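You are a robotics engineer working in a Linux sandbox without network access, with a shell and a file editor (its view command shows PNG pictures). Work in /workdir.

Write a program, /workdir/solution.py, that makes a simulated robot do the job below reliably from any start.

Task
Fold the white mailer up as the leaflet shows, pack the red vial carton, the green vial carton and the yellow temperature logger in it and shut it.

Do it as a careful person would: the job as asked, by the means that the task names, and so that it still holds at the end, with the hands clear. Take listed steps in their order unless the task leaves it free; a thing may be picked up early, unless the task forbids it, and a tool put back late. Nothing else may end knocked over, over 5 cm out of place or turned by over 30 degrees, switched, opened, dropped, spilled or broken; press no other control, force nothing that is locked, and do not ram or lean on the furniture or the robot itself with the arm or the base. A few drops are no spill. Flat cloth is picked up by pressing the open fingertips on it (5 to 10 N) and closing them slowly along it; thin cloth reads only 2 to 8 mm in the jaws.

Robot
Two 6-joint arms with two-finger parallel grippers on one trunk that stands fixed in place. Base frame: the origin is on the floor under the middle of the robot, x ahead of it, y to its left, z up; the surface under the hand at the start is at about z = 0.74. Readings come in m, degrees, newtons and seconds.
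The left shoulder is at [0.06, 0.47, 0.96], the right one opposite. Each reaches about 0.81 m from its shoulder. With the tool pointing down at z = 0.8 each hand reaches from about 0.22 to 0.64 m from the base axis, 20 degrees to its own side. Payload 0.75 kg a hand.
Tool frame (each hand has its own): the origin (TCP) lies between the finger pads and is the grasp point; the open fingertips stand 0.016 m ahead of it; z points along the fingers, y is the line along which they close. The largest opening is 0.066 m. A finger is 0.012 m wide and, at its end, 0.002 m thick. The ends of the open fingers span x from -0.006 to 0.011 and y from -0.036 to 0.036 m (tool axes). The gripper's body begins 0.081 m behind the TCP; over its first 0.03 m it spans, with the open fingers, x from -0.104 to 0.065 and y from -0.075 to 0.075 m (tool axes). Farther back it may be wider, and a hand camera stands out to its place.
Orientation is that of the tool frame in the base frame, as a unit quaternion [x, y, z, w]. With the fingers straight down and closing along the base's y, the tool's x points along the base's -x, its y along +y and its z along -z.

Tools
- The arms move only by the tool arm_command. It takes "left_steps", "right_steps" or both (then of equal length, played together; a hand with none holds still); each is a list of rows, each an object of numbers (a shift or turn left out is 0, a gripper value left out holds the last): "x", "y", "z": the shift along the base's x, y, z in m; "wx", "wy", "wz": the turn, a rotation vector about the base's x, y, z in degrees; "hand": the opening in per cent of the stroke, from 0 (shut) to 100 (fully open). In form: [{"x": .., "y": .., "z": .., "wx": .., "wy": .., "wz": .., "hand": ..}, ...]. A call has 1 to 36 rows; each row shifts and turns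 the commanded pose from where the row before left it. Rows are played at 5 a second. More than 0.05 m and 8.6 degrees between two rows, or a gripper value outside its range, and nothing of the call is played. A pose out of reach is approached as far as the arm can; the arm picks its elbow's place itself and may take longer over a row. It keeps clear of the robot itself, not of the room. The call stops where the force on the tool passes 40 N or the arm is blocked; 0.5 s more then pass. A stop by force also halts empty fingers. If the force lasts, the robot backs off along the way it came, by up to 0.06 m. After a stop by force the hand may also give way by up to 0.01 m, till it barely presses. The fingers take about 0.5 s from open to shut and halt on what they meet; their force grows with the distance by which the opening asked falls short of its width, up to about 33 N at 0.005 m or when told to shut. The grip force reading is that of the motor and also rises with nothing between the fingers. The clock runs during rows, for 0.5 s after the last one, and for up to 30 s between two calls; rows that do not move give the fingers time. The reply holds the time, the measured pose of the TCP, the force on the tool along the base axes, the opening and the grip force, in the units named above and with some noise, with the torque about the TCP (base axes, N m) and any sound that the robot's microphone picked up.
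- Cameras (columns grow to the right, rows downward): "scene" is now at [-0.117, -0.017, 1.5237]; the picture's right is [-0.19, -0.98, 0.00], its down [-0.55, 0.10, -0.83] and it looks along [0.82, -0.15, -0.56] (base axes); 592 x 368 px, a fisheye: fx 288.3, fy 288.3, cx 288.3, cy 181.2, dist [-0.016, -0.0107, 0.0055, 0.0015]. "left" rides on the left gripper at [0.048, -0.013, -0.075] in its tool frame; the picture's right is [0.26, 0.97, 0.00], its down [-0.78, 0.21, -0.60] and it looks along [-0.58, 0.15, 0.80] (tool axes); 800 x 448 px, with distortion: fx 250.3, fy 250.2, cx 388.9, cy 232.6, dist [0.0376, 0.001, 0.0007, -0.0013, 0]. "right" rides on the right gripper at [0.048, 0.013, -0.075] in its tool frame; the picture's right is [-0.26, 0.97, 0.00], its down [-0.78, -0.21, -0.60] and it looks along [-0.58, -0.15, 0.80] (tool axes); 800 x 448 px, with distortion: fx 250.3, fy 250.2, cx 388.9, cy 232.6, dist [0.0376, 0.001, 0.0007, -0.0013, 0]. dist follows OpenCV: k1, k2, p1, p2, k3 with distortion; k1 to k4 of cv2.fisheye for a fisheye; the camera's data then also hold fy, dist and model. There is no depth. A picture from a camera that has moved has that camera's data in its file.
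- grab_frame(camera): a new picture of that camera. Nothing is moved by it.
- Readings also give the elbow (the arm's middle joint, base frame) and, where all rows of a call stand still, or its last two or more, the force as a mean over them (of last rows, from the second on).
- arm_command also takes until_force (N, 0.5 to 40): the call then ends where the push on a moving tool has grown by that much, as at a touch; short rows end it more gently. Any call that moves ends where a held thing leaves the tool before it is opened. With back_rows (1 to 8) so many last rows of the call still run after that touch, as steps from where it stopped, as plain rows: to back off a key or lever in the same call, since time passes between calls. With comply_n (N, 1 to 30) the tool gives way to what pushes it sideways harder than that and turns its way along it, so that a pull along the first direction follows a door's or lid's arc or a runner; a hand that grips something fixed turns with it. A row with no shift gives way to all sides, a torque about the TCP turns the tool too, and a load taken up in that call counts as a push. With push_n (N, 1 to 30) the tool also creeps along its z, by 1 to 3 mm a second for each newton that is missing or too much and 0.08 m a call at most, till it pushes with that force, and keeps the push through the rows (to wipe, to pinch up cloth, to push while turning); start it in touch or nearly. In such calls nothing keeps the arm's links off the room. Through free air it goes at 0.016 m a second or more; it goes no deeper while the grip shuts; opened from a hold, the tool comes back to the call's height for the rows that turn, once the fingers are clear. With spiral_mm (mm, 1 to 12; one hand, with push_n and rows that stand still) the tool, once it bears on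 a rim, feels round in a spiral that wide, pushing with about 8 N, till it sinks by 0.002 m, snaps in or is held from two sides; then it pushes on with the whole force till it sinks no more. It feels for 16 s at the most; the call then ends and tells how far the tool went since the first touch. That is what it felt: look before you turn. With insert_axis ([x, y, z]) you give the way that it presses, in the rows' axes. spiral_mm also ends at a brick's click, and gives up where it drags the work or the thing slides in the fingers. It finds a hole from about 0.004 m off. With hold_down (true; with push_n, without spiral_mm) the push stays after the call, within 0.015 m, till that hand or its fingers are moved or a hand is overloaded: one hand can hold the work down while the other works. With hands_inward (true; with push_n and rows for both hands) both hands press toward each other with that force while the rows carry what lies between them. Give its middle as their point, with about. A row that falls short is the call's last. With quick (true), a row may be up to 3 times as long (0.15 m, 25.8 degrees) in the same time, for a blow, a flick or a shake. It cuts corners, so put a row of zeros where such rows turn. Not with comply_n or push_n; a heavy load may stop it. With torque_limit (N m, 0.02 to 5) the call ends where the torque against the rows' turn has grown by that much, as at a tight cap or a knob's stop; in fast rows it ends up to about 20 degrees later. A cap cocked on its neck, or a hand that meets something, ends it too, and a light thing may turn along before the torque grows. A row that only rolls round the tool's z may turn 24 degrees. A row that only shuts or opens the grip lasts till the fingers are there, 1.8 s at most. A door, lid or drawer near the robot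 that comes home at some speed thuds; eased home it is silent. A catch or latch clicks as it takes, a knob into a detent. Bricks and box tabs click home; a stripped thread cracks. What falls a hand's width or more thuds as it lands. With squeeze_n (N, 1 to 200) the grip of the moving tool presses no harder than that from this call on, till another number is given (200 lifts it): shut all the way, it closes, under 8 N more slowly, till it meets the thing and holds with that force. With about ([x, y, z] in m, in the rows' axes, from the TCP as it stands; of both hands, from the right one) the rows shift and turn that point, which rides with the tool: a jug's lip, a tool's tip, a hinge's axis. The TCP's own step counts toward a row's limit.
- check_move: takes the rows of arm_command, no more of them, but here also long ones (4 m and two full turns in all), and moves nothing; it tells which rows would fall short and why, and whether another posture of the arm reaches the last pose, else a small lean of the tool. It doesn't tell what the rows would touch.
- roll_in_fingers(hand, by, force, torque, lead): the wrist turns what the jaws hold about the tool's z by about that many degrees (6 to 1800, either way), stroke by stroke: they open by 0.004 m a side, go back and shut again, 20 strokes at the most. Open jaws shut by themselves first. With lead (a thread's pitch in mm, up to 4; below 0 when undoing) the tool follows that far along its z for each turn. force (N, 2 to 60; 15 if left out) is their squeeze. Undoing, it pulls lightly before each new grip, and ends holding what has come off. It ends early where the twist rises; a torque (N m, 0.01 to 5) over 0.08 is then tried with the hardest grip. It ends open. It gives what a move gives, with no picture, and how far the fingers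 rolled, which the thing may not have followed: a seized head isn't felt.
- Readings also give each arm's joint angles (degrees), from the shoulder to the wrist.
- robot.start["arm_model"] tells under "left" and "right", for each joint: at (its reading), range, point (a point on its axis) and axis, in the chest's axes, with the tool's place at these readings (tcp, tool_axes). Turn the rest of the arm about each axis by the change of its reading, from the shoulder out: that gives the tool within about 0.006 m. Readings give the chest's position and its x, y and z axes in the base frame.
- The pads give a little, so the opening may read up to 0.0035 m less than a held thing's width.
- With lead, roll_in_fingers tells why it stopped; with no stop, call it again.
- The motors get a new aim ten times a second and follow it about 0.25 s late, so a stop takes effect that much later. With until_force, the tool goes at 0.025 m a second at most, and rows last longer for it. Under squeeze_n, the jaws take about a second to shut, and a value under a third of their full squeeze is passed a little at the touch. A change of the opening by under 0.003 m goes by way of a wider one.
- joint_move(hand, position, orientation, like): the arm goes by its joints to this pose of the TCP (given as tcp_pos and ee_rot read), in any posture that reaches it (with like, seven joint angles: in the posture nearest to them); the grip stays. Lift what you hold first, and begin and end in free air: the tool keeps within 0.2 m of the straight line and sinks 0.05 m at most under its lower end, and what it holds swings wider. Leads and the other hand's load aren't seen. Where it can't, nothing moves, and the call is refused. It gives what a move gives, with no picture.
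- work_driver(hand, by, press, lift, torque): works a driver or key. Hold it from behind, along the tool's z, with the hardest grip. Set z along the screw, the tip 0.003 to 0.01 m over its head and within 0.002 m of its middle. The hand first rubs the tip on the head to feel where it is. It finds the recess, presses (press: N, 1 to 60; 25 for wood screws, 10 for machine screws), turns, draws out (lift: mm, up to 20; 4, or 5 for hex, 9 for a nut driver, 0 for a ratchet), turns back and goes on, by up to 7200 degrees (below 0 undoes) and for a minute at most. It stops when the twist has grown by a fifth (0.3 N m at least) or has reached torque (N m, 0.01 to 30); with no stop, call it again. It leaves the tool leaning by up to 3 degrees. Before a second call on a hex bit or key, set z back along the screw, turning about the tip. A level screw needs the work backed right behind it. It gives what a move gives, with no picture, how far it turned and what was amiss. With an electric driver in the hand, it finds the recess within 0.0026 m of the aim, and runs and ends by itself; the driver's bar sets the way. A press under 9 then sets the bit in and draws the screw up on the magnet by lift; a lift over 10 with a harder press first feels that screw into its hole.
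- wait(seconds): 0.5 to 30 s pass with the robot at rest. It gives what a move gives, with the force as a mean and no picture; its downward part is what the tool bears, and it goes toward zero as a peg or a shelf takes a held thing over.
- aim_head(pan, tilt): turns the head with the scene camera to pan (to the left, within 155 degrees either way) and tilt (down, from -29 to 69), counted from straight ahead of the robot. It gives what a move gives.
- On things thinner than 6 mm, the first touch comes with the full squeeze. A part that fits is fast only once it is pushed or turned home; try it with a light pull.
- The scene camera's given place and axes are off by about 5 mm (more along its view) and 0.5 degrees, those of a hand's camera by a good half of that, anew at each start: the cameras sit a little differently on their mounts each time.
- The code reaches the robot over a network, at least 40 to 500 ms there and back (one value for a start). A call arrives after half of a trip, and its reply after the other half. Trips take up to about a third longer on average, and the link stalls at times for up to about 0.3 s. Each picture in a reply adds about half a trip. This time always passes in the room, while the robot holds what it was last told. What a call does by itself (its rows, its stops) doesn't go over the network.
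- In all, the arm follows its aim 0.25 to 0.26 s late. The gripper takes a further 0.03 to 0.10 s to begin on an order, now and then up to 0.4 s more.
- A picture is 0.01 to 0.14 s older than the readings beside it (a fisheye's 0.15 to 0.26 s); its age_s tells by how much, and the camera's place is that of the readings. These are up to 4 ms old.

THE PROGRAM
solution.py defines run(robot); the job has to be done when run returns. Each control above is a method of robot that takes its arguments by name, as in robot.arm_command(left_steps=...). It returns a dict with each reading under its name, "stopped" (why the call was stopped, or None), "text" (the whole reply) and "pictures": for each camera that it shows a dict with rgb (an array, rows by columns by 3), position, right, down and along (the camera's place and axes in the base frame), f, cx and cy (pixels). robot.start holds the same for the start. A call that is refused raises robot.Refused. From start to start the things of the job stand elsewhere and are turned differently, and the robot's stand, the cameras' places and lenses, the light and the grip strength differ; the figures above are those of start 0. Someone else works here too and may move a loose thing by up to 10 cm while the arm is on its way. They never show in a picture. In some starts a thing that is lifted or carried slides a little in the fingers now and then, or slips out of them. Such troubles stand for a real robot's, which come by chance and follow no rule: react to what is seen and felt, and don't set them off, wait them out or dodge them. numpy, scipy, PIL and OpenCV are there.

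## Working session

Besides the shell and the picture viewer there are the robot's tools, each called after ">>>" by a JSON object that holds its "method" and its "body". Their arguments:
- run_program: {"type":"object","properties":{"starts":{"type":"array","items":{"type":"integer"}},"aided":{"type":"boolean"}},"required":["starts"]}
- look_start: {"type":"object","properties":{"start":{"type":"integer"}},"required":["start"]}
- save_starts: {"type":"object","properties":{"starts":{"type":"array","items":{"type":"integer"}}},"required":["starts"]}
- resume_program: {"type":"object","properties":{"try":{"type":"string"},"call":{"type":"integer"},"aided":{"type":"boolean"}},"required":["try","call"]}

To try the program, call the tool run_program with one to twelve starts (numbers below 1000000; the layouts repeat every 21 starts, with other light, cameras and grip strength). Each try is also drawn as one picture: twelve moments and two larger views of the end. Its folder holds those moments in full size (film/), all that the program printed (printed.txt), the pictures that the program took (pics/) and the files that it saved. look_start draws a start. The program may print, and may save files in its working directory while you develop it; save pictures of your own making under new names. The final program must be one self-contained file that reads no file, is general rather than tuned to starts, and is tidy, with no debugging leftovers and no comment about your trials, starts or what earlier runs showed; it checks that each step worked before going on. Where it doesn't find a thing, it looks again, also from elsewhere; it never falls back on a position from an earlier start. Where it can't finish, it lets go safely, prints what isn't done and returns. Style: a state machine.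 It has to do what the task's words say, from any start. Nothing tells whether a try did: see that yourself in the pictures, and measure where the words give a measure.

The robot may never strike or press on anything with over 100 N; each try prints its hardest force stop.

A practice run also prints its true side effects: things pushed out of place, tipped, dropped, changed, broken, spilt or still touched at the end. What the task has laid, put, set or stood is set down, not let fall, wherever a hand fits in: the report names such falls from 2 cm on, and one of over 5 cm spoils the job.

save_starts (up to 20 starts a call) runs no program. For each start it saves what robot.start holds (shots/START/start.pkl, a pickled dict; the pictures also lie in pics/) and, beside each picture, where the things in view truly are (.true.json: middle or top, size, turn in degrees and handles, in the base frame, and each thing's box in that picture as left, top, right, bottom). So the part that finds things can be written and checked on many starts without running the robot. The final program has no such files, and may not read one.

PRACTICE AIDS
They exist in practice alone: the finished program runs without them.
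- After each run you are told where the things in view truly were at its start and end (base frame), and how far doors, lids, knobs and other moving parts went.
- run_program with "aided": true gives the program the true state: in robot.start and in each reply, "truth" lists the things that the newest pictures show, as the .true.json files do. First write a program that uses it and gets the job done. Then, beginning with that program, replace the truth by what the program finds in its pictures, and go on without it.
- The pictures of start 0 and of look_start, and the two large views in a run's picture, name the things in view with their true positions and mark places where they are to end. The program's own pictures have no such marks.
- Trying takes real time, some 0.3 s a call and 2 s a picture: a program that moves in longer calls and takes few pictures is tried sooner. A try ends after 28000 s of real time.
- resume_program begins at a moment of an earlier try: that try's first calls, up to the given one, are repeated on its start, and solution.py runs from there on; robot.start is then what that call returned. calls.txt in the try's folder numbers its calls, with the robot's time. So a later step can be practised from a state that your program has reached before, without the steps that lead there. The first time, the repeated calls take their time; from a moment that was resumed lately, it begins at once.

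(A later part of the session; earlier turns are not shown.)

```bash
cd /workdir && cat dev/moves.py
```

```text
# ---------------------------------------------------------------- holding and sliding the mailer
# Lengths that pass through mm(), and those in the tables of keys, are millimetres in the mailer's frame.

def lower(rig, hand, p, along, closing, width, z):
    """Brings both fingertips down over a point of the card, to a height. Returns their pose for any height."""
    at = lambda z: rig.box @ pose(mm(*p, z), along, closing, UP)
    rig.travel(hand, [at(40) @ shift(0, 0, -0.05), at(40), at(5)], width)
    rig.move({hand: [at(40), at(z)]}, speed=0.08, settle=1)
    return at


def touch_down(rig, tips):
    """Lowers fingertips (hand -> pose) till they touch, and trims the hands' heights so that they just do at these poses."""
    going = list(tips)
    for depth in (0, 0.003, 0.006):
        rig.move({hand: shift(0, 0, -depth) @ tips[hand] for hand in going}, speed=0.025)
        going = [hand for hand in going if (hand.tip - hand.aimed)[2, 3] < 0.0025 and hand.force[2] < 13]
        if not going:
            break
    for hand, tip in tips.items():
        hand.trim = np.clip(hand.trim + (hand.tip - tip)[2, 3] - 0.001, -0.006, 0.006)


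def bear_down(rig, hand, tip, force, speed):
    """Presses on the card, with the reading (which includes the joints' friction) well under the robot's limit."""
    rig.move({hand: tip}, speed=speed, push={hand: -force * UP})
    excess = np.linalg.norm(hand.force) - 24
    if excess > 1:
        rig.follow(hand, [(tip, (min(excess, force) - force) * UP)])


def hold(rig, hand, p, along, closing=None, width=0.03, force=10):
    """Holds the card down at a point with both fingertips."""
    at = lower(rig, hand, p, along, cross(along, UP) if closing is None else closing, width, 13)
    touch_down(rig, {hand: at(5.5)})
    bear_down(rig, hand, at(5), force, 0.001)


def let_go(rig, hand, away):
    """Stops pressing and draws the hand off."""
    rig.move({hand: hand.aimed})
    lifted = shift(0, 0, 0.008) @ hand.aimed
    rig.move({hand: [lifted, frame(rig.box[:3, :3] @ away) @ lifted]}, speed=0.1)


def stand_inside(rig, hand, v, width):
    """Holds the floor down, with the backs of the fingers as stops for the front and back walls."""
    at = lower(rig, hand, (0, hand.sign * v), (0, -hand.sign * 0.25, -1), (1, 0, 0), 0.04, 20)
    if width > 0.043:
        rig.grip({hand: width})      # while off the floor, which the fingertips would drag along
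    rig.move({hand: at(10)}, speed=0.025)
    bear_down(rig, hand, at(5), 13, 0.007)


def leave_inside(rig, hand):
    rig.move({hand: shift(0, 0, 0.002) @ hand.aimed})
    if hand.opening > 0.033:
        rig.grip({hand: 0.03})
    let_go(rig, hand, mm(0, hand.sign * 25, 110))


def on_ridge(rig, box, s, z):
    """Both fingers laid across the top of a side wall; in front of the lid's wing, if that has come down."""
    u = -22 if rig.angles['lid'] < 10 else -38
    return box @ pose(mm(u, s * 76, z + 65), (0, -s * 0.92, -0.39), (1, 0, 0), -UP)


def sliding_hold(rig, hand):
    """Where a hand presses to slide the mailer: its pose for a pose of the mailer and a height, and its opening."""
    if hand.side in rig.locked:
        return lambda box, z: on_ridge(rig, box, hand.sign, z), 0.025
    spot = mm(-25, hand.sign * 146)
    spot[0] += np.clip(0.27 - apply(rig.box, np.r_[spot, 0])[0], 0, 0.04)      # the gripper keeps off the robot's base
    if rig.angles['back'] < 30:
        spot = apply(inv(rig.box), (max(rig.box[0, 3], 0.27), rig.box[1, 3] + 0.085 * hand.sign, TABLE))[:2]
    return lambda box, z: pose(apply(box, np.r_[spot, z / 1000]), (-0.1, -0.7 * hand.sign, -1), (0, 1, 0)), 0


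def slide(rig, goal, holds, drive):
    """Presses both hands, which hover over their holds, on the card and slides the mailer to a goal."""
    start, push = rig.box, {}
    rig.move({h: at(start, 13) for h, at in holds.items()}, speed=0.07, settle=1)
    touch_down(rig, {h: at(start, 5) for h, at in holds.items()})
    rig.move({h: at(start, 4) for h, at in holds.items()}, speed=0.003, push={h: -7 * UP for h in holds})
    for hand, at in holds.items():
        way = unit((at(goal, 0) - at(start, 0))[:3, 3] + 1e-6)
        digging = max(0, way @ hand.tip[:3, 2])      # a finger that is pushed the way it points presses harder
        push[hand] = drive * way - max(1, 7 - 6 * digging - max(0, hand.force[2] - 19) / 2) * UP
    rig.move({h: at(goal, 4) for h, at in holds.items()}, speed=0.04, push=push)
    rig.box = goal
    rig.move({h: shift(0, 0, 0.003) @ h.tip for h in holds})
    rig.move({h: at(goal, 50) for h, at in holds.items()}, speed=0.1)


# ---------------------------------------------------------------- lifting a flat flap

class Rub:
    """One pad rubbing up the edge of a flat flap, which friction takes along."""

    def __init__(self, rig, hand, u, v, length):
        self.rig, self.hand, self.length = rig, hand, length
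        self.hinge, self.out = mm(u, hand.sign * v, 0.6), np.array([0, hand.sign, 0.0])

    def ray(self, degrees):
        return np.cos(np.radians(degrees)) * self.out + np.sin(np.radians(degrees)) * UP

    def at(self, degrees, beyond):
        p = self.hinge + (self.length + beyond) / 1000 * self.ray(degrees)
        return self.rig.box @ pose(p, -0.15 * self.out - UP, UP - self.out, (-1, 0, 0), STROKE)

    def load(self, degrees, lift):
        return self.rig.box[:3, :3] @ (lift * min(1, degrees / 10) * self.ray(degrees + 90) - 7 * self.ray(degrees))

    def come(self):
        self.rig.travel(self.hand, [shift(0, 0, 0.09) @ self.at(0, 20), self.at(0, 0), self.at(50, 0)], STROKE)

    def stroke(self, steps):
        rig, hand = self.rig, self.hand
        rig.move({hand: shift(0, 0, 0.01) @ self.at(0, 7)}, settle=1)
        touch_down(rig, {hand: self.at(0, 7)})
        rig.follow(hand, steps)
        rig.move({hand: self.at(25, 15)}, speed=0.07)


def rub_ear(rig, wall, hand):
    """Lifts an ear of the front or back wall off the table, far enough for a finger to get under it."""
    rub, down = Rub(rig, hand, FACING[wall] * 84, 90, 49), -1.5 * UP
    at, load = rub.at, lambda degrees: rub.load(degrees, 1.5)
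    rub.come()
    for _ in range(2):
        rub.stroke([(at(0, 2), down), (at(0, -2), down), (at(0, -2), load(0) / 2 + down), (at(0, -2), load(0)),
                    (at(22, -3.5), load(22)), (at(45, -5), load(45)), (at(55, -10), load(45) / 2), (at(55, -10), 0 * UP)])
    rig.move({hand: shift(0, 0, 0.09) @ at(0, 20)})


def rub_side(rig, hand):
    """Lifts a side flap off the table, turning it about its innermost crease."""
    rub, down = Rub(rig, hand, 0, 93.2, 131), -2 * UP
    at, load = rub.at, lambda degrees: rub.load(degrees, 2)
    rub.come()
    rub.stroke([(at(0, 4), down), (at(0, -1), down), (at(0, -1), load(0) / 2 + down), (at(0, -1), load(0) + down / 2)]
               + [(at(45 * t, -1 - 2 * t), load(45 * t) * (1 - t * t / 2)) for t in (0.2, 0.45, 0.72, 1)]
               + [(at(45, -3), 0 * UP)])


# ---------------------------------------------------------------- the front and back walls

def hold_wall(rig, wall, hand):
    hold(rig, hand, (FACING[wall] * 82, hand.sign * 35), (-0.2, -hand.sign * 0.3, -1))


def ear_grip(box, wall, s, degrees):
    """Fingertips on an ear, next to its crease, with the wall at an angle."""
    panel, along = folded(wall, {wall: degrees}), unit((0, -s * 0.72, -0.69))
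    normal = unit(cross(panel[:3, 0], along))
    p = apply(panel, mm(FACING[wall] * 103, s * 90, 1.5)) + 0.009 * cross(panel[:3, 0], normal)
    return box @ aim(p, along, normal)


def pinch(rig, hand, what):
    """Shuts the jaws on card."""
    rig.grip({hand: 0})
    if not 0.001 < hand.width < 0.006:
        raise Trouble(f'the {hand.side} hand did not get hold of the {what}')


def pinch_ear(rig, wall, hand):
    """Shuts the jaws on a wall's ear; while the wall lies flat, one finger first slips under the raised ear."""
    s, f = hand.sign, FACING[wall]

    def under(v, z, width, u=88):
        p = mm(f * u, s * v, z) + width / 2 * unit((0, -s * 0.69, 0.72))
        return rig.box @ frame(p, ear_grip(np.eye(4), wall, s, 0)[:3, :3])

    arc = [ear_grip(rig.box, wall, s, a) for a in np.linspace(rig.angles[wall], 160, 17)]
    if rig.angles[wall] < 30:
        entry = [under(190, 80, STROKE), under(158, 12, STROKE), under(150, 5, STROKE)]
        rig.travel(hand, entry + arc + [arc[15] @ shift(0, 0, -0.1)], STROKE)
        rig.move({hand: entry[1:]}, speed=0.08, settle=1)
        rig.move({hand: [under(130, 5, STROKE), under(120, 12, STROKE)]}, speed=0.04)
        rig.move({hand: under(104, 4, 0.028, 103)}, speed=0.02, opening={hand: 0.028})
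        rig.move({hand: arc[0]}, speed=0.008, opening={hand: 0.006})
    else:
        rig.travel(hand, [arc[0] @ shift(0, 0, -0.08)] + arc + [arc[15] @ shift(0, 0, -0.1)], 0.055)
        rig.move({hand: arc[0]}, speed=0.05, settle=1)
    pinch(rig, hand, wall + ' ear')


def lay_wall_over(rig, wall, hand, helper):
    """Turns a wall over toward the floor by its pinched ear, while the helper holds a side flap."""
    hold(rig, helper, (FACING[wall] * -10, helper.sign * 150), (-0.3, hand.sign * 0.55, -0.78))
    rig.follow(hand, [(ear_grip(rig.box, wall, hand.sign, a), -UP * np.interp(a, (60, 120, 170), (0, 4, 12)))
                      for a in range(6, 151, 6) if a > rig.angles[wall]])
    rig.angles.update({wall: 147, f'{hand.side} {wall} ear': -38, f'{helper.side} {wall} ear': -27})
    let_go(rig, helper, mm(0, helper.sign * 20, 90))


def press_wall(rig, wall, hand, holder):
    """Takes over a wall that the holder has laid over, presses it toward the floor and lets it rise."""
    s, f = hand.sign, FACING[wall]

    def on(degrees, off=0):
        p = apply(folded(wall, {wall: degrees}), mm(f * 108, s * 15, -off))
        return rig.box @ pose(p, (-0.3 * (wall == 'back'), -s * 0.15, -1), (0, 1, 0), (-f, 0, 0))

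    away = frame(rig.box[:3, :3] @ mm(f * 45, 0, 20)) @ on(100)
    rig.travel(hand, [shift(0, 0, 0.06) @ on(142), on(142), on(165), on(100), away], 0.02)
    rig.move({hand: on(142, 5)}, speed=0.06)
    rig.follow(hand, [(on(144), -4 * UP), (on(148), -10 * UP)])
    rig.move({holder: holder.tip})
    rig.grip({holder: 0.02})
    rig.move({holder: holder.aimed @ shift(0, 0, -0.1)})
    for a, force in ((153, 14), (157, 17), (160, 19)):
        if np.linalg.norm(hand.force) < 29:
            rig.follow(hand, [(on(a), -force * UP)] * 2)
    rig.follow(hand, [(on(a), -max(0, a - 135) / 3 * UP) for a in range(155, 99, -8)])
    rig.move({hand: away}, speed=0.06)
    if wall == 'back':
        rig.move({hand: frame(rig.box[:3, :3] @ mm(10, s * 170, 30)) @ away})
    rig.angles.update({wall: 95, f'left {wall} ear': -38, f'right {wall} ear': -38})


def bend_lid_back(rig, hand):
    """Bends the upright lid back, out of the way, by one of its wings."""
    def grip(lid):
        panel, along = folded('lid', {'back': 94, 'lid': lid}), unit((0, -hand.sign * 0.9, -0.43))
        normal = unit(cross(panel[:3, 0], along))
        p = apply(panel, mm(170, hand.sign * 82, 1.5)) + 0.008 * cross(panel[:3, 0], normal)
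        return rig.box @ aim(p, along, normal)

    arc, back = [grip(lid) for lid in np.linspace(rig.angles['lid'], -100, 21)], shift(0, 0, -0.085)
    rig.travel(hand, [arc[0] @ back] + arc + [grip(-50) @ back], 0.04)
    rig.move({hand: arc[0]}, speed=0.06, settle=1)
    pinch(rig, hand, 'wing')
    rig.move({hand: arc[1:]}, speed=0.05)
    rig.move({hand: [grip(lid) for lid in range(-95, -49, 5)]}, speed=0.06)
    rig.grip({hand: 0.04})
    rig.move({hand: grip(-50) @ back})
    rig.angles.update({'back': 89, 'lid': -45, hand.side + ' wing': 8})


# ---------------------------------------------------------------- ears and wings
# One finger stays outside the parent panel while the other goes round the crease and lays the flap flat on it.

def wrap_key(panel, s, u, along, v, inner, outer, force=0):
    """A key for jaws that reach along a panel from its side, their pads so far inside and outside of it."""
    f = np.sign(u)
    tip = panel @ pose(mm(u, s * v, 1.5 + (inner + outer) / 2), (-f * along, -s, 0), UP, camera=(-f, 0, 0))
    return tip, (inner - outer) / 1000, -s * force * panel[:3, 1]


# distance from the crease of the wall, then v, inner pad, outer pad and push
EAR = [(110, 190, -52, -52), (50, 160, -52, -52), (28, 112, -52, -52), (28, 124, -20, -20), (28, 126, 12, -12),
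       (28, 111, 34, -12), (28, 88, 40, -10, 3), (28, 74, 38, -8, 6), (28, 67, 29, -6, 6), (28, 68, 14, -5, 2),
       (28, 70, 0, 0), (28, 70, 0, 0), (28, 73, 26, 0), (25, 80, 40, 2), (25, 82, 43, 4), (25, 100, 40, 0),
       (90, 160, 37, -10)]
# v, inner pad, outer pad and push
WING = [(180, -30, -30), (150, -20, -20), (122, -14, -14), (119, 24, -14), (111, 35, -16), (98, 43, -16),
        (80, 44, -16, 3), (66, 40, -14, 6), (57, 30, -10, 6), (56, 14, -6, 2), (58, 0, 0), (58, 0, 0), (62, 26, 0),
        (72, 44, -2), (78, 50, -2), (100, 50, -4), (160, 45, -12)]


def wrap(rig, hand, keys):
    rig.travel(hand, [key[0] for key in keys], 0)
    rig.stroke(hand, keys[1:3], speed=0.08)
    rig.stroke(hand, keys[3:12])
    rig.stroke(hand, keys[12:], speed=0.07)


def fold_ear(rig, wall, hand):
    panel = rig.box @ folded(wall, {wall: np.clip(rig.angles[wall], 87, 93)})
    wrap(rig, hand, [wrap_key(panel, hand.sign, FACING[wall] * (54 + h), 0.49, *key) for h, *key in EAR])
    rig.angles.update({wall: 90, f'{hand.side} {wall} ear': 91})


def fold_wing(rig, hand):
    lid = rig.box @ folded('lid', {'back': 90, 'lid': rig.angles['lid']})
    wrap(rig, hand, [wrap_key(lid, hand.sign, 176, 0.32, *key) for key in WING])
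    rig.angles[hand.side + ' wing'] = 91


def lead_tuck(rig, hand, u, far, rest):
    """Pinches the tuck flap from its side at u, and takes the lid and the flap to far angles and back to rest."""
    def grip(lid, tuck):
        panel = folded('tuck', {'back': 90, 'lid': lid, 'tuck': tuck})
        return rig.box @ panel @ pose(mm(u, hand.sign * 58, 1.5), (-0.3, -hand.sign, 0), UP, (-1, 0, 0))

    out = [grip(*angles) for angles in np.linspace((rig.angles['lid'], rig.angles['tuck']), far, 14)]
    home, back = [grip(*angles) for angles in np.linspace(far, rest, 8)[1:]], shift(0, 0, -0.05)
    rig.travel(hand, [out[0] @ back] + out + home + [home[-1] @ back], 0.03)
    rig.move({hand: out[0]}, speed=0.06, settle=1)
    pinch(rig, hand, 'tuck flap')
    rig.move({hand: out[1:]}, speed=0.05)
    rig.move({hand: home}, speed=0.06)
    rig.grip({hand: 0.03})
    rig.move({hand: home[-1] @ back})
    rig.angles['lid'], rig.angles['tuck'] = rest


# ---------------------------------------------------------------- the side walls

def side_key(box, s, v, z, lean, width):
    """A key with the outer fingertip at (v, z), the hand leaning outward."""
    c, n = np.cos(np.radians(lean)), np.sin(np.radians(lean))
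    return box @ pose(mm(0, s * v, z), (0, -s * n, -c), (0, -s * c, n), span=width / 1000), width / 1000, 0 * UP


def roll_key(box, s, angle, r, lean):
    """A key with the outer fingertip at the side wall and the inner one on the rolled part, r from its crease."""
    half, a, b = np.radians([angle / 2, angle, lean])
    v = 93.2 - 6.8 * np.sin(half) - r * np.sin(a) + 2.5 * np.cos(a)
    z = 64.6 + 6.8 * np.cos(half) + r * np.cos(a) + 2.5 * np.sin(a)
    width = (95.5 - v) / np.cos(b)
    return side_key(box, s, 95.5, z - width * np.sin(b), lean, width)


LIFT = [(262, 70, 56, 66), (240, 12, 59, 66), (180, 12, 59, 66), (176, 22, 59, 66), (162, 42, 57, 66), (140, 60, 54, 66),
        (116, 70, 50, 66), (150, 58, 52, 66), (215, 62, 52, 66), (240, 70, 52, 0)]
SWEEP = [(230, 24, 50, 0), (180, 28, 50, 0), (158, 55, 50, 0), (128, 75, 45, 0), (97, 82, 42, 0)]
ROLL = [(30, 12, 42), (60, 17, 42), (90, 23, 38), (120, 32, 27), (145, 40, 14)]
SQUEEZE = [(98, 26, -4, 34), (98, 14, -4, 38), (98, 14, -4, 29), (97.5, 17, -4, 14), (92, 18, -4, 0)]
RESWEEP = [(210, 40, 68, 66), (140, 26, 68, 66), (116, 39, 64, 66), (98, 46, 55, 66)]


def locked_angles(side):
    return {side + ' outer': 90, side + ' top': 80, side + ' inner': 100, side + ' front ear': 90, side + ' back ear': 90}


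def side_keys(rig, hand):
    lift, sweep, squeeze = ([side_key(rig.box, hand.sign, *key) for key in keys] for keys in (LIFT, SWEEP, SQUEEZE))
    return lift, sweep, [roll_key(rig.box, hand.sign, *key) for key in ROLL], squeeze


def lift_side(rig, hand):
    """Slips a finger under a side flap that stands off the table and creases the outer wall."""
    lift, sweep, roll, squeeze = side_keys(rig, hand)
    rig.travel(hand, [key[0] for key in lift + sweep + roll + squeeze], STROKE)
    rig.move({hand: lift[1][0]}, settle=1)
    rig.stroke(hand, lift[2:7], speed=0.05)
    rig.stroke(hand, lift[7:], speed=0.08)
    rig.angles[hand.side + ' outer'] = 32


def roll_side(rig, hand):
    """Stands the outer wall up, rolls the inner wall over the ears and draws its tabs into the floor."""
    lift, sweep, roll, squeeze = side_keys(rig, hand)
    sweep = lift[-1:] + sweep
    if rig.angles[hand.side + ' top'] > 25:      # a flap that was rolled before yields at its ridge, so is pushed below it
        sweep, roll = [side_key(rig.box, hand.sign, *key) for key in RESWEEP], roll[2:]
    rig.travel(hand, [key[0] for key in sweep + roll + squeeze], sweep[0][1])
    rig.stroke(hand, sweep[1:], speed=0.06)
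    rig.angles.update({f'{hand.side} {name}': a for name, a in (('outer', 50), ('top', 56), ('inner', 40))})
    for _ in range(2):
        rig.heard = ''
        rig.stroke(hand, roll[:-1])
        rig.stroke(hand, roll[-1:] + squeeze[:2])
        rig.stroke(hand, squeeze[2:])
        rig.grip({hand: 0})
        rig.grip({hand: 0}, squeeze_n=12)
        for z, force in ((15, 5), (13, 8), (12, 10)):
            rig.follow(hand, [(side_key(rig.box, hand.sign, 92, z, -4, 0)[0], -force * UP)] * 2)
            if 'click' in rig.heard:
                break
        rig.move({hand: shift(0, 0, 0.004) @ hand.tip})
        rig.grip({hand: 0.024}, squeeze_n=200)
        if 'click' in rig.heard:
            break
        roll = roll[-3:]
        rig.stroke(hand, squeeze[:1] + roll[::-1], speed=0.06)
    rig.move({hand: side_key(rig.box, hand.sign, 102, 100, 0, 24)[0]})
    rig.angles.update(locked_angles(hand.side))


# ---------------------------------------------------------------- shutting the lid

def hold_ridge(rig, hand):
    """Presses on the top of a side wall, where the fingers also stop the lid's wing."""
    at = lambda z: on_ridge(rig, rig.box, hand.sign, z)
    rig.travel(hand, [at(30) @ shift(0, 0, -0.05), at(30), at(5)], 0.025)
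    rig.move({hand: [at(20), at(6)]}, speed=0.08, settle=2)
    rig.move({hand: at(4)}, speed=0.004, push={hand: -8 * UP})


def leave_ridge(rig, hand):
    rig.move({hand: hand.aimed})
    rig.move({hand: shift(0, 0, 0.003) @ hand.aimed})
    rig.move({hand: frame(rig.box[:3, :3] @ mm(-5, hand.sign * 60, 20)) @ hand.aimed})


def back_up(rig, hand):
    """Lays the back of a finger against the back wall, as a stop."""
    for slant in (0.45, 0.38, 0.3):
        along = (-slant, -hand.sign * 0.75, -0.48)
        at = lambda u, z: rig.box @ pose(mm(u, hand.sign * 24, z), along, cross(along, UP), -UP)
        if hand.can_follow([at(85, 80), at(68, 42), at(58, 42)]):
            break
    rig.travel(hand, [at(85, 80), at(68, 42), at(58, 42)], 0)
    rig.move({hand: at(68, 42)}, speed=0.08, settle=2)
    rig.move({hand: at(60, 42)}, speed=0.02)


def lid_key(box, s, lid, tuck, d, a, off, lean):
    """A key with the front fingertip on the tuck flap and the rear one off the lid's top, d and a from their crease."""
    along = unit((lean, -s * 0.825, -0.565))
    panels = [folded(name, {'back': 90, 'lid': lid, 'tuck': tuck}) for name in ('tuck', 'lid')]
    tips = contacts = np.array([apply(panels[0], mm(221.5 + d, -s * 10, 0)), apply(panels[1], mm(221.5 - a, 0, -off))])
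    across = np.zeros(3)
    for _ in range(4):
        tips = contacts - [0.0053 * abs(across @ panel[:3, 2]) * panel[:3, 2] for panel in panels]
        tips[1, 1] -= (tips[1] - tips[0]) @ along / along[1]
        across = cross(unit(tips[1] - tips[0]), along)
    width = np.linalg.norm(tips[1] - tips[0])
    return box @ pose(tips[0], along, tips[1] - tips[0], (0, s, 0), span=width), width, 0 * UP


RAISE = [(-45, 52, 27, -26, 25, -0.05), (-40, 72, 26, -18, 27, -0.05), (-25, 77, 25, -8, 24, -0.05),
         (-10, 79, 25, 8, 18, -0.05), (5, 80, 25, 20, 10, -0.05), (18, 80, 26, 26, 5, -0.05)]
CATCH = [(24, 82, 31, 28, 5, -0.05), (24, 92, 35, 30, 6, 0), (22, 105, 35, 30, 4, 0), (18, 116, 34, 30, 0, 0)]
ENTER = [(30, 117, 34, 30, 0, 0.05), (42, 118, 34, 31, 0, 0.15), (54, 119, 33, 32, 0, 0.25), (66, 119, 32, 33, 0, 0.3)]
SEAT = [(69, 102, 22, 33, 0, 0.3), (76, 60, 20, 33, 0, 0.2), (84, 30, 24, 30, 0, 0.15), (92, 15, 28, 28, 0, 0.1)]


def lid_keys(rig, hand, table):
    return [lid_key(rig.box, hand.sign, *key) for key in table]


def catch_tuck(rig, hand):
    """Presses on the tuck flap till the lid is up against the helper, then folds the flap in between the fingers."""
    lid, tuck = rig.angles['lid'], rig.angles['tuck']
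    keys = lid_keys(rig, hand, [(lid, tuck, *RAISE[0][2:])] + [key for key in RAISE[1:] if key[0] > lid] + CATCH)
    tips = [key[0] for key in keys + lid_keys(rig, hand, ENTER + SEAT)]
    rig.travel(hand, [shift(0.02, 0, 0.04) @ tips[0]] + tips + off_lid(tips[-1]), keys[0][1])
    rig.move({hand: shift(0.012, 0, 0.004) @ tips[0]}, settle=1)
    rig.stroke(hand, keys[:-len(CATCH)])
    rig.stroke(hand, keys[-len(CATCH):])
    rig.angles.update(lid=26, tuck=108)


def off_lid(tip):
    """The way on which the fingers leave the lid: out to the side, in case it springs up again."""
    return [shift(0, 0, 0.02) @ tip, shift(0, 0, 0.02) @ tip @ shift(0, 0, -0.14)]


def seat_lid(rig, hand):
    """Swings the caught tuck flap in behind the front wall and presses the lid down."""
    rig.stroke(hand, lid_keys(rig, hand, [key for key in ENTER[:-1] if key[0] > rig.angles['lid'] - 5] + ENTER[-1:]))
    rig.stroke(hand, lid_keys(rig, hand, SEAT))
    short = (hand.tip - hand.aimed)[2, 3]
    rig.move({hand: off_lid(shift(0, 0, max(0, short)) @ hand.aimed)})
    rig.angles.update({'lid': 91, 'tuck': 89} if short < 0.012 else {'lid': 65, 'tuck': 105})


def press_lid(rig, hand):
    """Presses home a lid whose tuck flap is behind the front wall."""
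    def on(lid, off=0):
        p = apply(folded('lid', {'back': 90, 'lid': lid}), mm(205, 0, -off))
        return rig.box @ pose(p, (0, -hand.sign * 0.825, -0.565), (1, 0, 0), (0, hand.sign, 0))

    angles = np.linspace(rig.angles['lid'], 92, 10)
    rig.travel(hand, [on(angles[0], 45), on(angles[0]), on(92)] + off_lid(on(92)), 0)
    rig.move({hand: on(angles[0], 8)}, speed=0.06, settle=1)
    rig.follow(hand, [(on(lid), -3 * UP) for lid in angles])
    if (hand.tip - hand.aimed)[2, 3] > 0.01:
        raise Trouble('the lid does not go down')
    rig.move({hand: off_lid(hand.aimed)})
    rig.angles.update(lid=91, tuck=89)


# ---------------------------------------------------------------- the things to pack

def grip_on(place, item, end, roll, pitch):
    """Fingertips across a thing that lies at a place, the camera toward one of its ends."""
    return (place @ turn(UP, end) @ shift(0, 0, max(item.size[2] / 2, item.size[2] - 0.013)) @ turn((1, 0, 0), roll)
            @ pose((0, 0, 0), (pitch, 0, -1), (0, 1, 0), camera=(1, 0, 0)))


def off_thing(tip):
    """The way on which the fingers leave a thing that they have set down."""
    return [shift(0, 0, 0.025) @ tip, shift(0, 0, 0.045) @ tip, shift(0, 0, 0.055) @ tip @ shift(0, 0, -0.03)]


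def route_of(rig, hand, item, start, way):
    """The fingertips' route that takes a thing from a place along a way, leaning as needed to keep clear; or None."""
    packing = in_mailer(rig, way[-1][:3, 3])        # there the camera has to be on the lid's side, and the hand lean off it
    others = cKDTree(np.vstack([other.points() for other in rig.items
                                if other is not item and other.pose is not None and not other.packed] + [UP * 9]))
    for roll, pitch in ((0, 0.25), (0, 0), (0, 0.5), (12, 0.25), (22, 0.25), (30, 0.25), (0, 0.9), (20, 0.6), (35, 0.6)):
        options = []
        for end, other, side, swing in product((0, 180), (0,) if packing else (0, 180), {roll, -roll}, (0, 180)):
            grasp, places = grip_on(start, item, end, side, pitch), [grip_on(place, item, other, 0, pitch) for place in way]
            lifted = shift(0, 0, (way[0] - start)[2, 3]) @ grasp
            if swing and gap(lifted, places[0])[1] < 120:      # a wide turn may go either way round
                continue
            middle = blend(lifted, places[0], 0.5)
            route = [grasp @ shift(0, 0, -0.07), grasp, lifted, turn(UP, swing, middle[:3, 3]) @ middle, *places]
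            balls = [gripper_balls(tip @ inv(TIP), item.size[1] + 0.02) for tip in route]
            near = min((others.query(centres)[0] - radii).min() for centres, radii in balls)
            if min(room_for(*ball) for ball in balls) > 0.004 and (pitch == 0.25 or not packing):
                try:
                    q = hand.posture_for(route + off_thing(route[-1]))
                except Trouble:
                    continue
                cost = gap(grasp, route[-1])[1] + swing / 4 + 10 * np.abs(q - hand.q).sum() - 2e4 * min(near, 0.005)
                options.append((cost, len(options), route))
        if options:
            return min(options)[2]
    return None


def descend(rig, hand, goal, up):
    """Lowers a hand to a pose, the last bit in steps. Where it touches, it backs off and tells how far short it is."""
    rig.move({hand: frame(0.022 * up) @ goal}, speed=0.07, settle=2)
    for height in (0.01, 0.005, 0):
        rig.move({hand: frame(height * up) @ goal}, speed=0.04)
        short = (hand.tip - goal)[:3, 3] @ up
        if short > height + 0.0025 and hand.force[2] > 12:
            rig.move({hand: frame((short + 0.002) * up) @ goal})
            return short
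    return 0


def draw_out(rig, hand, item):
    """Drags a thing away from the robot's base, with the shut fingers hooked behind it."""
    def at(x, z):
        return pose((x, item.pose[1, 3], TABLE + z), (-0.9, 0, -1), (1, 0, 0), camera=(0, hand.sign, 0))

    behind = lambda: max(0.165, item.points()[:, 0].min() - 0.018)
    rig.travel(hand, [at(behind() + 0.06, 0.08), at(behind(), 0.008), at(0.255, 0.008)], 0.04)
    before = item.pose
    if not sight_item(rig, item, hand) or gap(before, item.pose)[0] > 0.025:
        return
    rig.grip({hand: 0})
    descend(rig, hand, at(behind(), 0.009), unit((0.5, 0, 1)))
    rig.move({hand: shift(0.255 - behind(), 0, 0) @ hand.aimed}, speed=0.04)
    rig.move({hand: [at(0.25, 0.03), at(0.27, 0.08)]})
    item.pose = shift(0.245 - behind(), 0, 0) @ item.pose


def pick_up(rig, hand, item, way):
    """Grips a thing, after a last look at it from just above. Returns the route on which to carry it."""
    opening, sure = item.size[1] + (0.012 if in_mailer(rig, item.pose[:3, 3]) else 0.02), False
    for _ in range(5):
        route = route_of(rig, hand, item, item.pose, way)
        if route is None:
            raise Trouble(f'the {hand.side} hand cannot reach the {item.name}')
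        distance, angle = gap(hand.tip, route[0])
        if sure and distance < 0.03 and angle < 30 and hand.trace(route, hand.q) is not None:
            break
        rig.travel(hand, route, opening)
        sure = sight_item(rig, item, hand)
    else:
        raise Trouble(f'the {item.name} is not seen clearly')
    _, grasp, *route = route
    if descend(rig, hand, grasp, -grasp[:3, 2]) and hand.tip[2, 3] > TABLE + 0.018:      # lower, it is the table
        raise Trouble(f'the fingers do not get round the {item.name}')
    rig.grip({hand: 0}, squeeze_n=15)
    rig.load = hand, item, grasp, max(tip[2, 3] for tip in route)
    check_load(rig)
    return route


def check_load(rig):
    hand, item = rig.load[:2]
    if not -0.005 < hand.width - item.size[1] < 0.004:
        raise Trouble(f'the {item.name} is not held properly')


def set_free(rig):
    """Opens the jaws just enough to leave the thing that they hold, and lifts them off it."""
    hand, rig.load = rig.load[0], None
    rig.grip({hand: min(STROKE, hand.width + 0.0055)}, squeeze_n=200)
    clear, *away = off_thing(hand.aimed)
    rig.move({hand: clear}, speed=0.05)
    rig.move({hand: away})


def carry(rig, hand, item, way):
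    """Takes a thing along a way and sets it down at its end."""
    *over, end = pick_up(rig, hand, item, way)
    rig.move({hand: over})
    check_load(rig)
    short = descend(rig, hand, end, UP)
    check_load(rig)
    if short > 0.012:
        raise Trouble(f'the {item.name} meets something on its way down')
    set_free(rig)
    item.pose = way[-1]


def put_back(rig):
    """Takes the thing that a hand holds back to where it was gripped."""
    hand, _, grasp, top = rig.load
    if gap(hand.tip, grasp)[0] > 0.02:
        rig.move({hand: [shift(0, 0, top - tip[2, 3]) @ tip for tip in (hand.tip, grasp)]}, speed=0.08)
        descend(rig, hand, grasp, UP)
    set_free(rig)


def make_room(rig, hand, v):
    """Goes down at v between the cartons with shut jaws, and opens them to push the cartons apart."""
    at = lambda v, z: rig.box @ pose(mm(5, v, z), (0.25, 0, -1), (0, 1, 0), camera=(1, 0, 0))
    rig.travel(hand, [at(v, 90), at(v, 10)] + off_thing(at(0, 10)), 0)
    rig.move({hand: at(v, 55)}, settle=1)
    if descend(rig, hand, at(v, 16), UP) > 0.012:
        raise Trouble('the fingers do not get between the cartons')
    rig.stroke(hand, [(at(1, 20), 0.044, 0 * UP)], speed=0.02)
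    rig.grip({hand: 0.025})
    rig.move({hand: off_thing(hand.aimed)})
```

```bash
cd /workdir && cat dev/steps.py
```

```text
# ---------------------------------------------------------------- looking and checking

WORK_Y = -0.04      # the mailer is folded this far to the left of the robot's middle
PACKING = (0.365, -0.01, 0)      # where it stands while the lid is worked and the things are packed


def locate(rig, *hands, loose=()):
    """Finds the mailer's pose and angles anew, from the head and from these hands."""
    views = [rig.look(hand) for hand in (None, *hands)]
    for item in rig.items:
        if not item.packed:
            notice(rig, item, views[0])
    track(rig, views, loose)
    return views[0]


def inspect(rig, *loose):
    """Looks the mailer over with all cameras but that of a hand which holds it."""
    free = [hand for hand in rig.hands.values() if hand is not rig.holder]
    for hand in free:
        rig.watch(hand)
    return locate(rig, *free, loose=loose)


def confirm(rig, *hands):
    """Makes sure that the mailer is still about where the hands were sent."""
    before = rig.box
    locate(rig, *hands)
    if gap(before, rig.box)[0] > 0.015 or gap(before, rig.box)[1] > 8:
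        raise Trouble('the mailer has moved')


def expect(rig, name, low, high):
    if not low <= rig.angles[name] <= high:
        raise Trouble(f'the {name} panel stands at {rig.angles[name]:.0f} degrees')


def seek(rig, item):
    """Looks for a thing from the head, then with both hands from several places."""
    if item.pose is not None or notice(rig, item, rig.look()):
        return
    for x, y in ((0.3, 0.3), (0.5, 0.3), (0.3, 0.1)):
        for hand in rig.hands.values():
            rig.travel(hand, [pose((x, WORK_Y + hand.sign * y, 0.97), (0.15, 0, -1), (0, 1, 0), (1, 0, 0))], STROKE)
            if notice(rig, item, rig.look(hand)) or notice(rig, item, rig.look()):
                return
            rig.watch(hand)
    raise Trouble(f'the {item.name} is not in sight')


def make_ready(rig, item):
    """Finds a thing. One that is too flat for a leaning hand is drawn away from the robot's base."""
    seek(rig, item)
    for _ in range(3):
        if item.size[2] < 0.02 and item.points()[:, 0].min() < 0.235:
            release(rig)
            draw_out(rig, hand_for(rig, item), item)
            inspect(rig)


def release(rig):
    if rig.holder:
        leave_inside(rig, rig.holder)
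        rig.holder = None
        inspect(rig)


def take_hold(rig, hand, v, width):
    """Has this hand, and no other, stand inside the mailer."""
    release(rig)
    stand_inside(rig, hand, v, width)
    rig.holder = hand
    rig.watch(rig.other(hand))
    confirm(rig, rig.other(hand))


def bring(rig, x, y, yaw, slack=1.0):
    """Slides the mailer to where the next step suits the arms."""
    goal = on_table(x, y, yaw)
    for tries in range(5):
        if gap(rig.box, goal)[0] < 0.012 * slack and gap(rig.box, goal)[1] < 4 * slack + max(0, tries - 1):
            return
        release(rig)
        holds = {}
        for hand in rig.hands.values():
            holds[hand], opening = sliding_hold(rig, hand)
            rig.travel(hand, [holds[hand](rig.box, 50), holds[hand](rig.box, 3), holds[hand](goal, 3)], opening)
        confirm(rig, rig.left, rig.right)
        slide(rig, goal, holds, 2.5 + 1.5 * min(tries, 2))
        inspect(rig)
        slack = max(slack, 1)
    raise Trouble('the mailer does not slide to its place')


def in_the_way(points, margin=0):
    """Whether any of these points lies where the hands come low while they fold."""
    x, y = np.abs(points[:, :2] - (0.392, WORK_Y)).T - margin
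    return (((x < 0.16) & (y < 0.325)) | ((x < 0.09) & (y < 0.39))).any()


def way_in(box, hand, item, v):
    """The way by which a hand brings a thing into the mailer, to v beside the middle of its floor."""
    u, z = (-6, 6) if item.place else (5, 14)      # the fingers that hold the logger keep their thick parts off the cartons
    places = (-15, hand.sign * 200, 42), (-15, hand.sign * 165, 82), (-15, v, 82), (u, v, 82), (u, v, z)
    return [box @ frame(mm(*place)) for place in places]


def set_aside(rig, hand, item):
    """Takes a thing to the nearest spot that is out of the way and from which it can be packed."""
    others = cKDTree(np.vstack([other.points() for other in rig.items if other is not item]))
    spots = [on_table(x, WORK_Y + hand.sign * y, yaw) for x in np.arange(0.26, 0.58, 0.015)
             for y in np.arange(0.35, 0.47, 0.015) for yaw in (0, 90)]
    for spot in sorted(spots, key=lambda spot: gap(spot, item.pose)[0]):
        points, way = item.points(spot), [shift(0, 0, 0.04) @ spot, spot]
        same = gap(spot, item.pose)[0] < 0.02 and abs(spot[:3, 0] @ item.pose[:3, 0]) > 0.95
        if (not same and not in_the_way(points, 0.008) and points[:, 1].max() < 0.39 and others.query(points)[0].min() > 0.026
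                and route_of(rig, hand, item, spot, way_in(on_table(*PACKING), hand, item, item.place))
                and route_of(rig, hand, item, item.pose, way)):
            carry(rig, hand, item, way)
            return inspect(rig)
    raise Trouble(f'the {item.name} cannot be set aside')


def hand_for(rig, item):
    return rig.left if item.pose[1, 3] > rig.box[1, 3] else rig.right


def clear_table(rig):
    """Sets aside what lies in the way."""
    for item in rig.items:
        make_ready(rig, item)
    for item in rig.items:
        if in_the_way(item.points()):
            release(rig)
            set_aside(rig, hand_for(rig, item), item)


# ---------------------------------------------------------------- the states of the job

def find_mailer(rig):
    """The flat blank's rough place, with the head's picture that shows it."""
    for pan, tilt in ((0, 48), (15, 55), (-15, 55), (0, 38)):
        rig.take(rig.robot.aim_head(pan=pan, tilt=tilt))
        scene = rig.look()
        box = find_blank(scene)
        if box is not None:
            return box, scene
    raise Trouble('the mailer is not in sight')


def survey(rig):
    """Finds the blank and the leaflet, and calibrates the arms and the cameras on the blank."""
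    hands, rig.box, rig.head = list(rig.hands.values()), None, np.eye(4)
    for hand in hands:
        hand.error, hand.mount = 0 * hand.error, hand.mount_read
        rig.jump(hand, hand.joints_for(aim((0.33, hand.sign * 0.36, 1.02), -UP, (0, 1, 0)), hand.q)[0])
    rig.grip({hand: STROKE for hand in hands})
    box, scene = find_mailer(rig)
    rough, seen, misfit = box, [], np.inf
    for hand in hands:
        s, c = hand.sign, np.maximum(box[:3, 3], (0.3, -1, 0))
        for p, lean, roll in (((20, 100, 150), (-0.35, 0.35), 0), ((0, 100, 100), (0, 0.35), 70), ((0, 60, 80), (0, 0.8), 0)):
            place = aim(c + mm(*p) * (1, s, 1), (lean[0], -s * lean[1], -1), (0, 1, 0)) @ turn(UP, s * roll)
            rig.move({hand: place}, speed=0.2, spin=38)
            view = rig.look(hand)
            if hand.mount is hand.mount_read:
                hand.mount_read = inv(hand.tcp) @ view.reported
                hand.mount = fit_mount(view, hand.mount_read, hand.width)[0]
                view.pose = hand.camera(view.q)
            fit = sight_blank(view, box)
            if fit:
                seen.append((view, *fit))
                box, misfit = calibrate(hands, seen, box)
        rig.move({hand: aim(c + (0, s * 0.22, 0.14), (0, -s * 0.5, -1), (0, 1, 0))}, speed=0.2)
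    if len(seen) < 5 or misfit > 2 or gap(rough, box)[0] > 0.03:
        raise Trouble('the views of the mailer do not agree')
    rig.box = on_table(*box[:2, 3], yaw_of(box))
    camera = fit_camera(scene, inv(rig.box) @ scene.reported, BLANK_EDGES, scene.pale, (6, 4, 3, 2, 2),
                        (0.007, np.radians(0.7)), 10)[0]
    rig.head = rig.box @ camera @ inv(scene.reported)
    scene.pose = rig.head @ scene.reported
    rig.board = find_board(scene, rig.box)
    for item in rig.items:
        notice(rig, item, scene)


def raise_wall(rig, wall):
    hand, helper = rig.left, rig.right
    ear = f'{hand.side} {wall} ear'
    if wall == 'back':
        bring(rig, min(0.33, rig.board - 0.288), WORK_Y, -10)
    else:
        bring(rig, 0.357, WORK_Y, -6, 2)
    clear_table(rig)
    if rig.angles[wall] < 84:
        if rig.angles[wall] < 30:
            hold_wall(rig, wall, helper)
            confirm(rig, hand)
            for _ in range(3):
                if rig.angles[ear] < 16:
                    rub_ear(rig, wall, hand)
                    rig.angles[ear] = 20
                    locate(rig, hand, loose=[ear])
            expect(rig, ear, 14, 60)
        pinch_ear(rig, wall, hand)
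        if rig.angles[wall] < 30:
            let_go(rig, helper, mm(0, helper.sign * 60, 40))
        lay_wall_over(rig, wall, hand, helper)
        locate(rig, helper, loose=[wall])
        expect(rig, wall, 130, 170)
        press_wall(rig, wall, helper, hand)
        inspect(rig, wall)
    expect(rig, wall, 84, 110)


def lid_back(rig):
    hand, helper = rig.left, rig.right
    bring(rig, 0.357, WORK_Y, -6)
    if rig.angles['lid'] > -33:
        hold(rig, helper, (-40, hand.sign * 30), (0.15, hand.sign * 0.1, -1), (1, 0, 0), 0, 14)
        confirm(rig, hand)
        bend_lid_back(rig, hand)
        let_go(rig, helper, mm(-10, 0, 90))
        inspect(rig, 'lid')
    expect(rig, 'lid', -65, -33)


def fold_ears(rig, hand):
    """Folds the two ears on a hand's side, which also stands their walls up true."""
    ears = {wall: f'{hand.side} {wall} ear' for wall in ('front', 'back')}
    due = lambda wall: rig.angles[ears[wall]] < 80 or (rig.angles[wall] < 85.5 and not rig.locked)
    if any(map(due, ears)):
        bring(rig, 0.39, WORK_Y, -3, 2 if hand is rig.right and rig.box[0, 3] > 0.379 else 0.8)
        clear_table(rig)
        take_hold(rig, rig.other(hand), 25 if hand is rig.left else 38, 0.051)
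    for wall, ear in ears.items():
        if due(wall):
            fold_ear(rig, wall, hand)
            inspect(rig, ear)
        expect(rig, ear, 80, 110)


def lock_side(rig, hand):
    flap = [f'{hand.side} {name}' for name in ('outer', 'top', 'inner')]
    height = lambda: apply(folded(flap[2], rig.angles), mm(0, hand.sign * 224, 0))[2]
    if hand.side not in rig.locked:
        if rig.angles[flap[0]] < 20:
            fold_ears(rig, hand)
            bring(rig, 0.388, WORK_Y, -3, 2.5)
            clear_table(rig)
        take_hold(rig, rig.other(hand), 25 if rig.locked else 38, 0.04)
        for _ in range(5):
            if height() < 0.016:
                rub_side(rig, hand)
                locate(rig, hand, loose=flap)
        if height() < 0.016:
            raise Trouble(f'the {hand.side} side flap does not come off the table')
        if rig.angles[flap[0]] < 24:
            lift_side(rig, hand)
            locate(rig, hand, loose=flap)
            expect(rig, flap[0], 20, 70)
        roll_side(rig, hand)
        inspect(rig, *flap)
        expect(rig, flap[0], 84, 96)
        rig.locked.append(hand.side)
        rig.angles.update(locked_angles(hand.side), front=90, back=90)


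def set_sides(rig):
    """Presses both side walls home, on the way to where the lid is worked."""
    bring(rig, *PACKING, 0)


def crease_lid(rig, hand):
    wing = hand.side + ' wing'
    if rig.angles['tuck'] < 45 or rig.angles[wing] < 84:
        bring(rig, *PACKING, 2)
        release(rig)
        rig.holder = rig.other(hand)
        if any(item.packed for item in rig.items):
            hold_ridge(rig, rig.holder)
        else:
            hold(rig, rig.holder, (-10, rig.holder.sign * 5), (0, hand.sign * 0.25, -1), (1, 0, 0), 0.022, 12)
        confirm(rig, hand)
    if rig.angles['tuck'] < 45:
        lid = rig.angles['lid']
        lead_tuck(rig, hand, 244, (lid, 125), (lid, 58))      # no farther: the flap's spring is to hold the lid shut
        inspect(rig, 'tuck', 'lid')
        expect(rig, 'tuck', 45, 80)
    if rig.angles[wing] < 84:
        fold_wing(rig, hand)
        inspect(rig, wing, 'lid')
        expect(rig, wing, 84, 115)


def lies_at(rig, item, scene):
    """Where a thing lies across the floor (mm), if it is in its place: a carton on each side, the logger between."""
    v = place_across(rig, item, scene) if item.packed else None
    return v if v is not None and abs(v - 1.3 * item.place) < 24 else None


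def pack(rig, count):
    """Lays the first so many things in the mailer."""
    release(rig)
    bring(rig, *PACKING, 2)
    scene = inspect(rig)
    for item in rig.items[:count]:
        if lies_at(rig, item, scene) is not None:
            continue
        item.packed = False
        notice(rig, item, scene)
        make_ready(rig, item)
        hand, inside = hand_for(rig, item), in_mailer(rig, item.pose[:3, 3])
        v = item.place if item.place or inside else part_cartons(rig, hand, scene)
        way = way_in(rig.box, hand, item, v)[3 * inside:]
        if not route_of(rig, hand, item, item.pose, way):
            set_aside(rig, hand, item)
        carry(rig, hand, item, way)
        item.packed, scene = True, inspect(rig)
        if lies_at(rig, item, scene) is None:
            raise Trouble(f'the {item.name} is not in its place')


def part_cartons(rig, hand, scene):
    """Sees to it that the fingers with the logger fit between the cartons. Returns the middle between them."""
    for _ in range(3):
        right, left = (lies_at(rig, carton, scene) for carton in rig.items[:2])
        if right is None or left is None:
            break
        if left - right > 91:
            return (left + right) / 2
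        make_room(rig, hand, (left + right) / 2)
        scene = inspect(rig)
    raise Trouble('the cartons leave no room between them')


def reopen_lid(rig, hand, helper):
    """Bends a lid that has sprung out again back to where it was, and creases its wings anew."""
    hold_ridge(rig, helper)
    confirm(rig, hand)
    lead_tuck(rig, hand, 256, (-80, rig.angles['tuck']), (-42, rig.angles['tuck']))
    leave_ridge(rig, helper)
    inspect(rig, 'lid', 'tuck')
    expect(rig, 'lid', -65, -10)
    for side in (hand, helper):
        rig.angles[side.side + ' wing'] = 80
        crease_lid(rig, side)
    release(rig)


def shut(rig):
    hand, helper = rig.right, rig.left
    if rig.angles['lid'] < 57:
        bring(rig, *PACKING, 2)
        if rig.angles['lid'] > -10:
            reopen_lid(rig, hand, helper)
        hold_ridge(rig, helper)
        confirm(rig, hand)
        catch_tuck(rig, hand)
        leave_ridge(rig, helper)
        rig.watch(helper)
        locate(rig, helper, loose=('lid', 'tuck'))
        expect(rig, 'lid', 10, 70)
        expect(rig, 'tuck', 80, 128)
        back_up(rig, helper)
        seat_lid(rig, hand)
        let_go(rig, helper, mm(15, helper.sign * 30, 60))
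        inspect(rig, 'lid', 'tuck')
        expect(rig, 'lid', 57, 100)
    press_lid(rig, hand)
    inspect(rig, 'lid', 'tuck')
    expect(rig, 'lid', 80, 100)


def back_off(rig):
    """Lets go safely: puts back what is carried, and draws both hands out the way they point."""
    for hand in rig.hands.values():
        hand.stopped()
        hand.lead = LEAD.mean(0)
        rig.resume(hand, hand.chain.fk(hand.q + hand.lead))
    if rig.load and rig.load[0].width > 0.01:
        put_back(rig)
    rig.load = rig.holder = None
    for hand in rig.hands.values():
        if hand.tip[2, 3] < TABLE + 0.17:
            inside = rig.box is not None and in_mailer(rig, hand.tip[:3, 3]) and hand.opening > 0.033 and hand.tip[2, 3] < TABLE + 0.012
            rig.grip({hand: 0.03 if inside else max(hand.opening, min(STROKE, hand.width + 0.014))}, squeeze_n=200)
            out = shift(0, 0, 0.003) @ hand.aimed @ shift(0, 0, -0.07)
            rig.move({hand: out}, speed=0.06)
            rig.move({hand: shift(0, 0, 0.03) @ out})


def recover(rig):
    """Lets go, and finds out anew how everything stands."""
    back_off(rig)
    if rig.box is not None:
        inspect(rig, *free_creases(rig))
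        rig.locked = [side for side in rig.locked if rig.angles[side + ' outer'] > 80]


def states(rig):
    left, right = rig.left, rig.right
    return [('survey', survey), ('back wall', raise_wall, 'back'), ('lid back', lid_back),
            ('front wall', raise_wall, 'front'), ('left ears', fold_ears, left), ('right ears', fold_ears, right),
            ('right side', lock_side, right), ('left side', lock_side, left), ('set sides', set_sides),
            ('right wing', crease_lid, right), ('left wing', crease_lid, left), ('red carton', pack, 1),
            ('green carton', pack, 2), ('logger', pack, 3), ('shut', shut)]


def work(rig, index=0, troubled=False):
    table, failures = states(rig), Counter()
    while index < len(table):
        name, step, *arguments = table[index]
        enter(rig, name, troubled)
        try:
            if troubled:
                recover(rig)
            step(rig, *arguments)
            index, troubled = index + 1, False
        except (Trouble, rig.robot.Refused) as trouble:
            print(f'{name}: {trouble}')
            failures[name], troubled = failures[name] + 1, True
            if failures[name] > 4:
                back_off(rig)
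                print('not done:', ', '.join(state[0] for state in table[index:]))
                return


def enter(rig, name, troubled):
    pass


def run(robot):
    work(Rig(robot))
```

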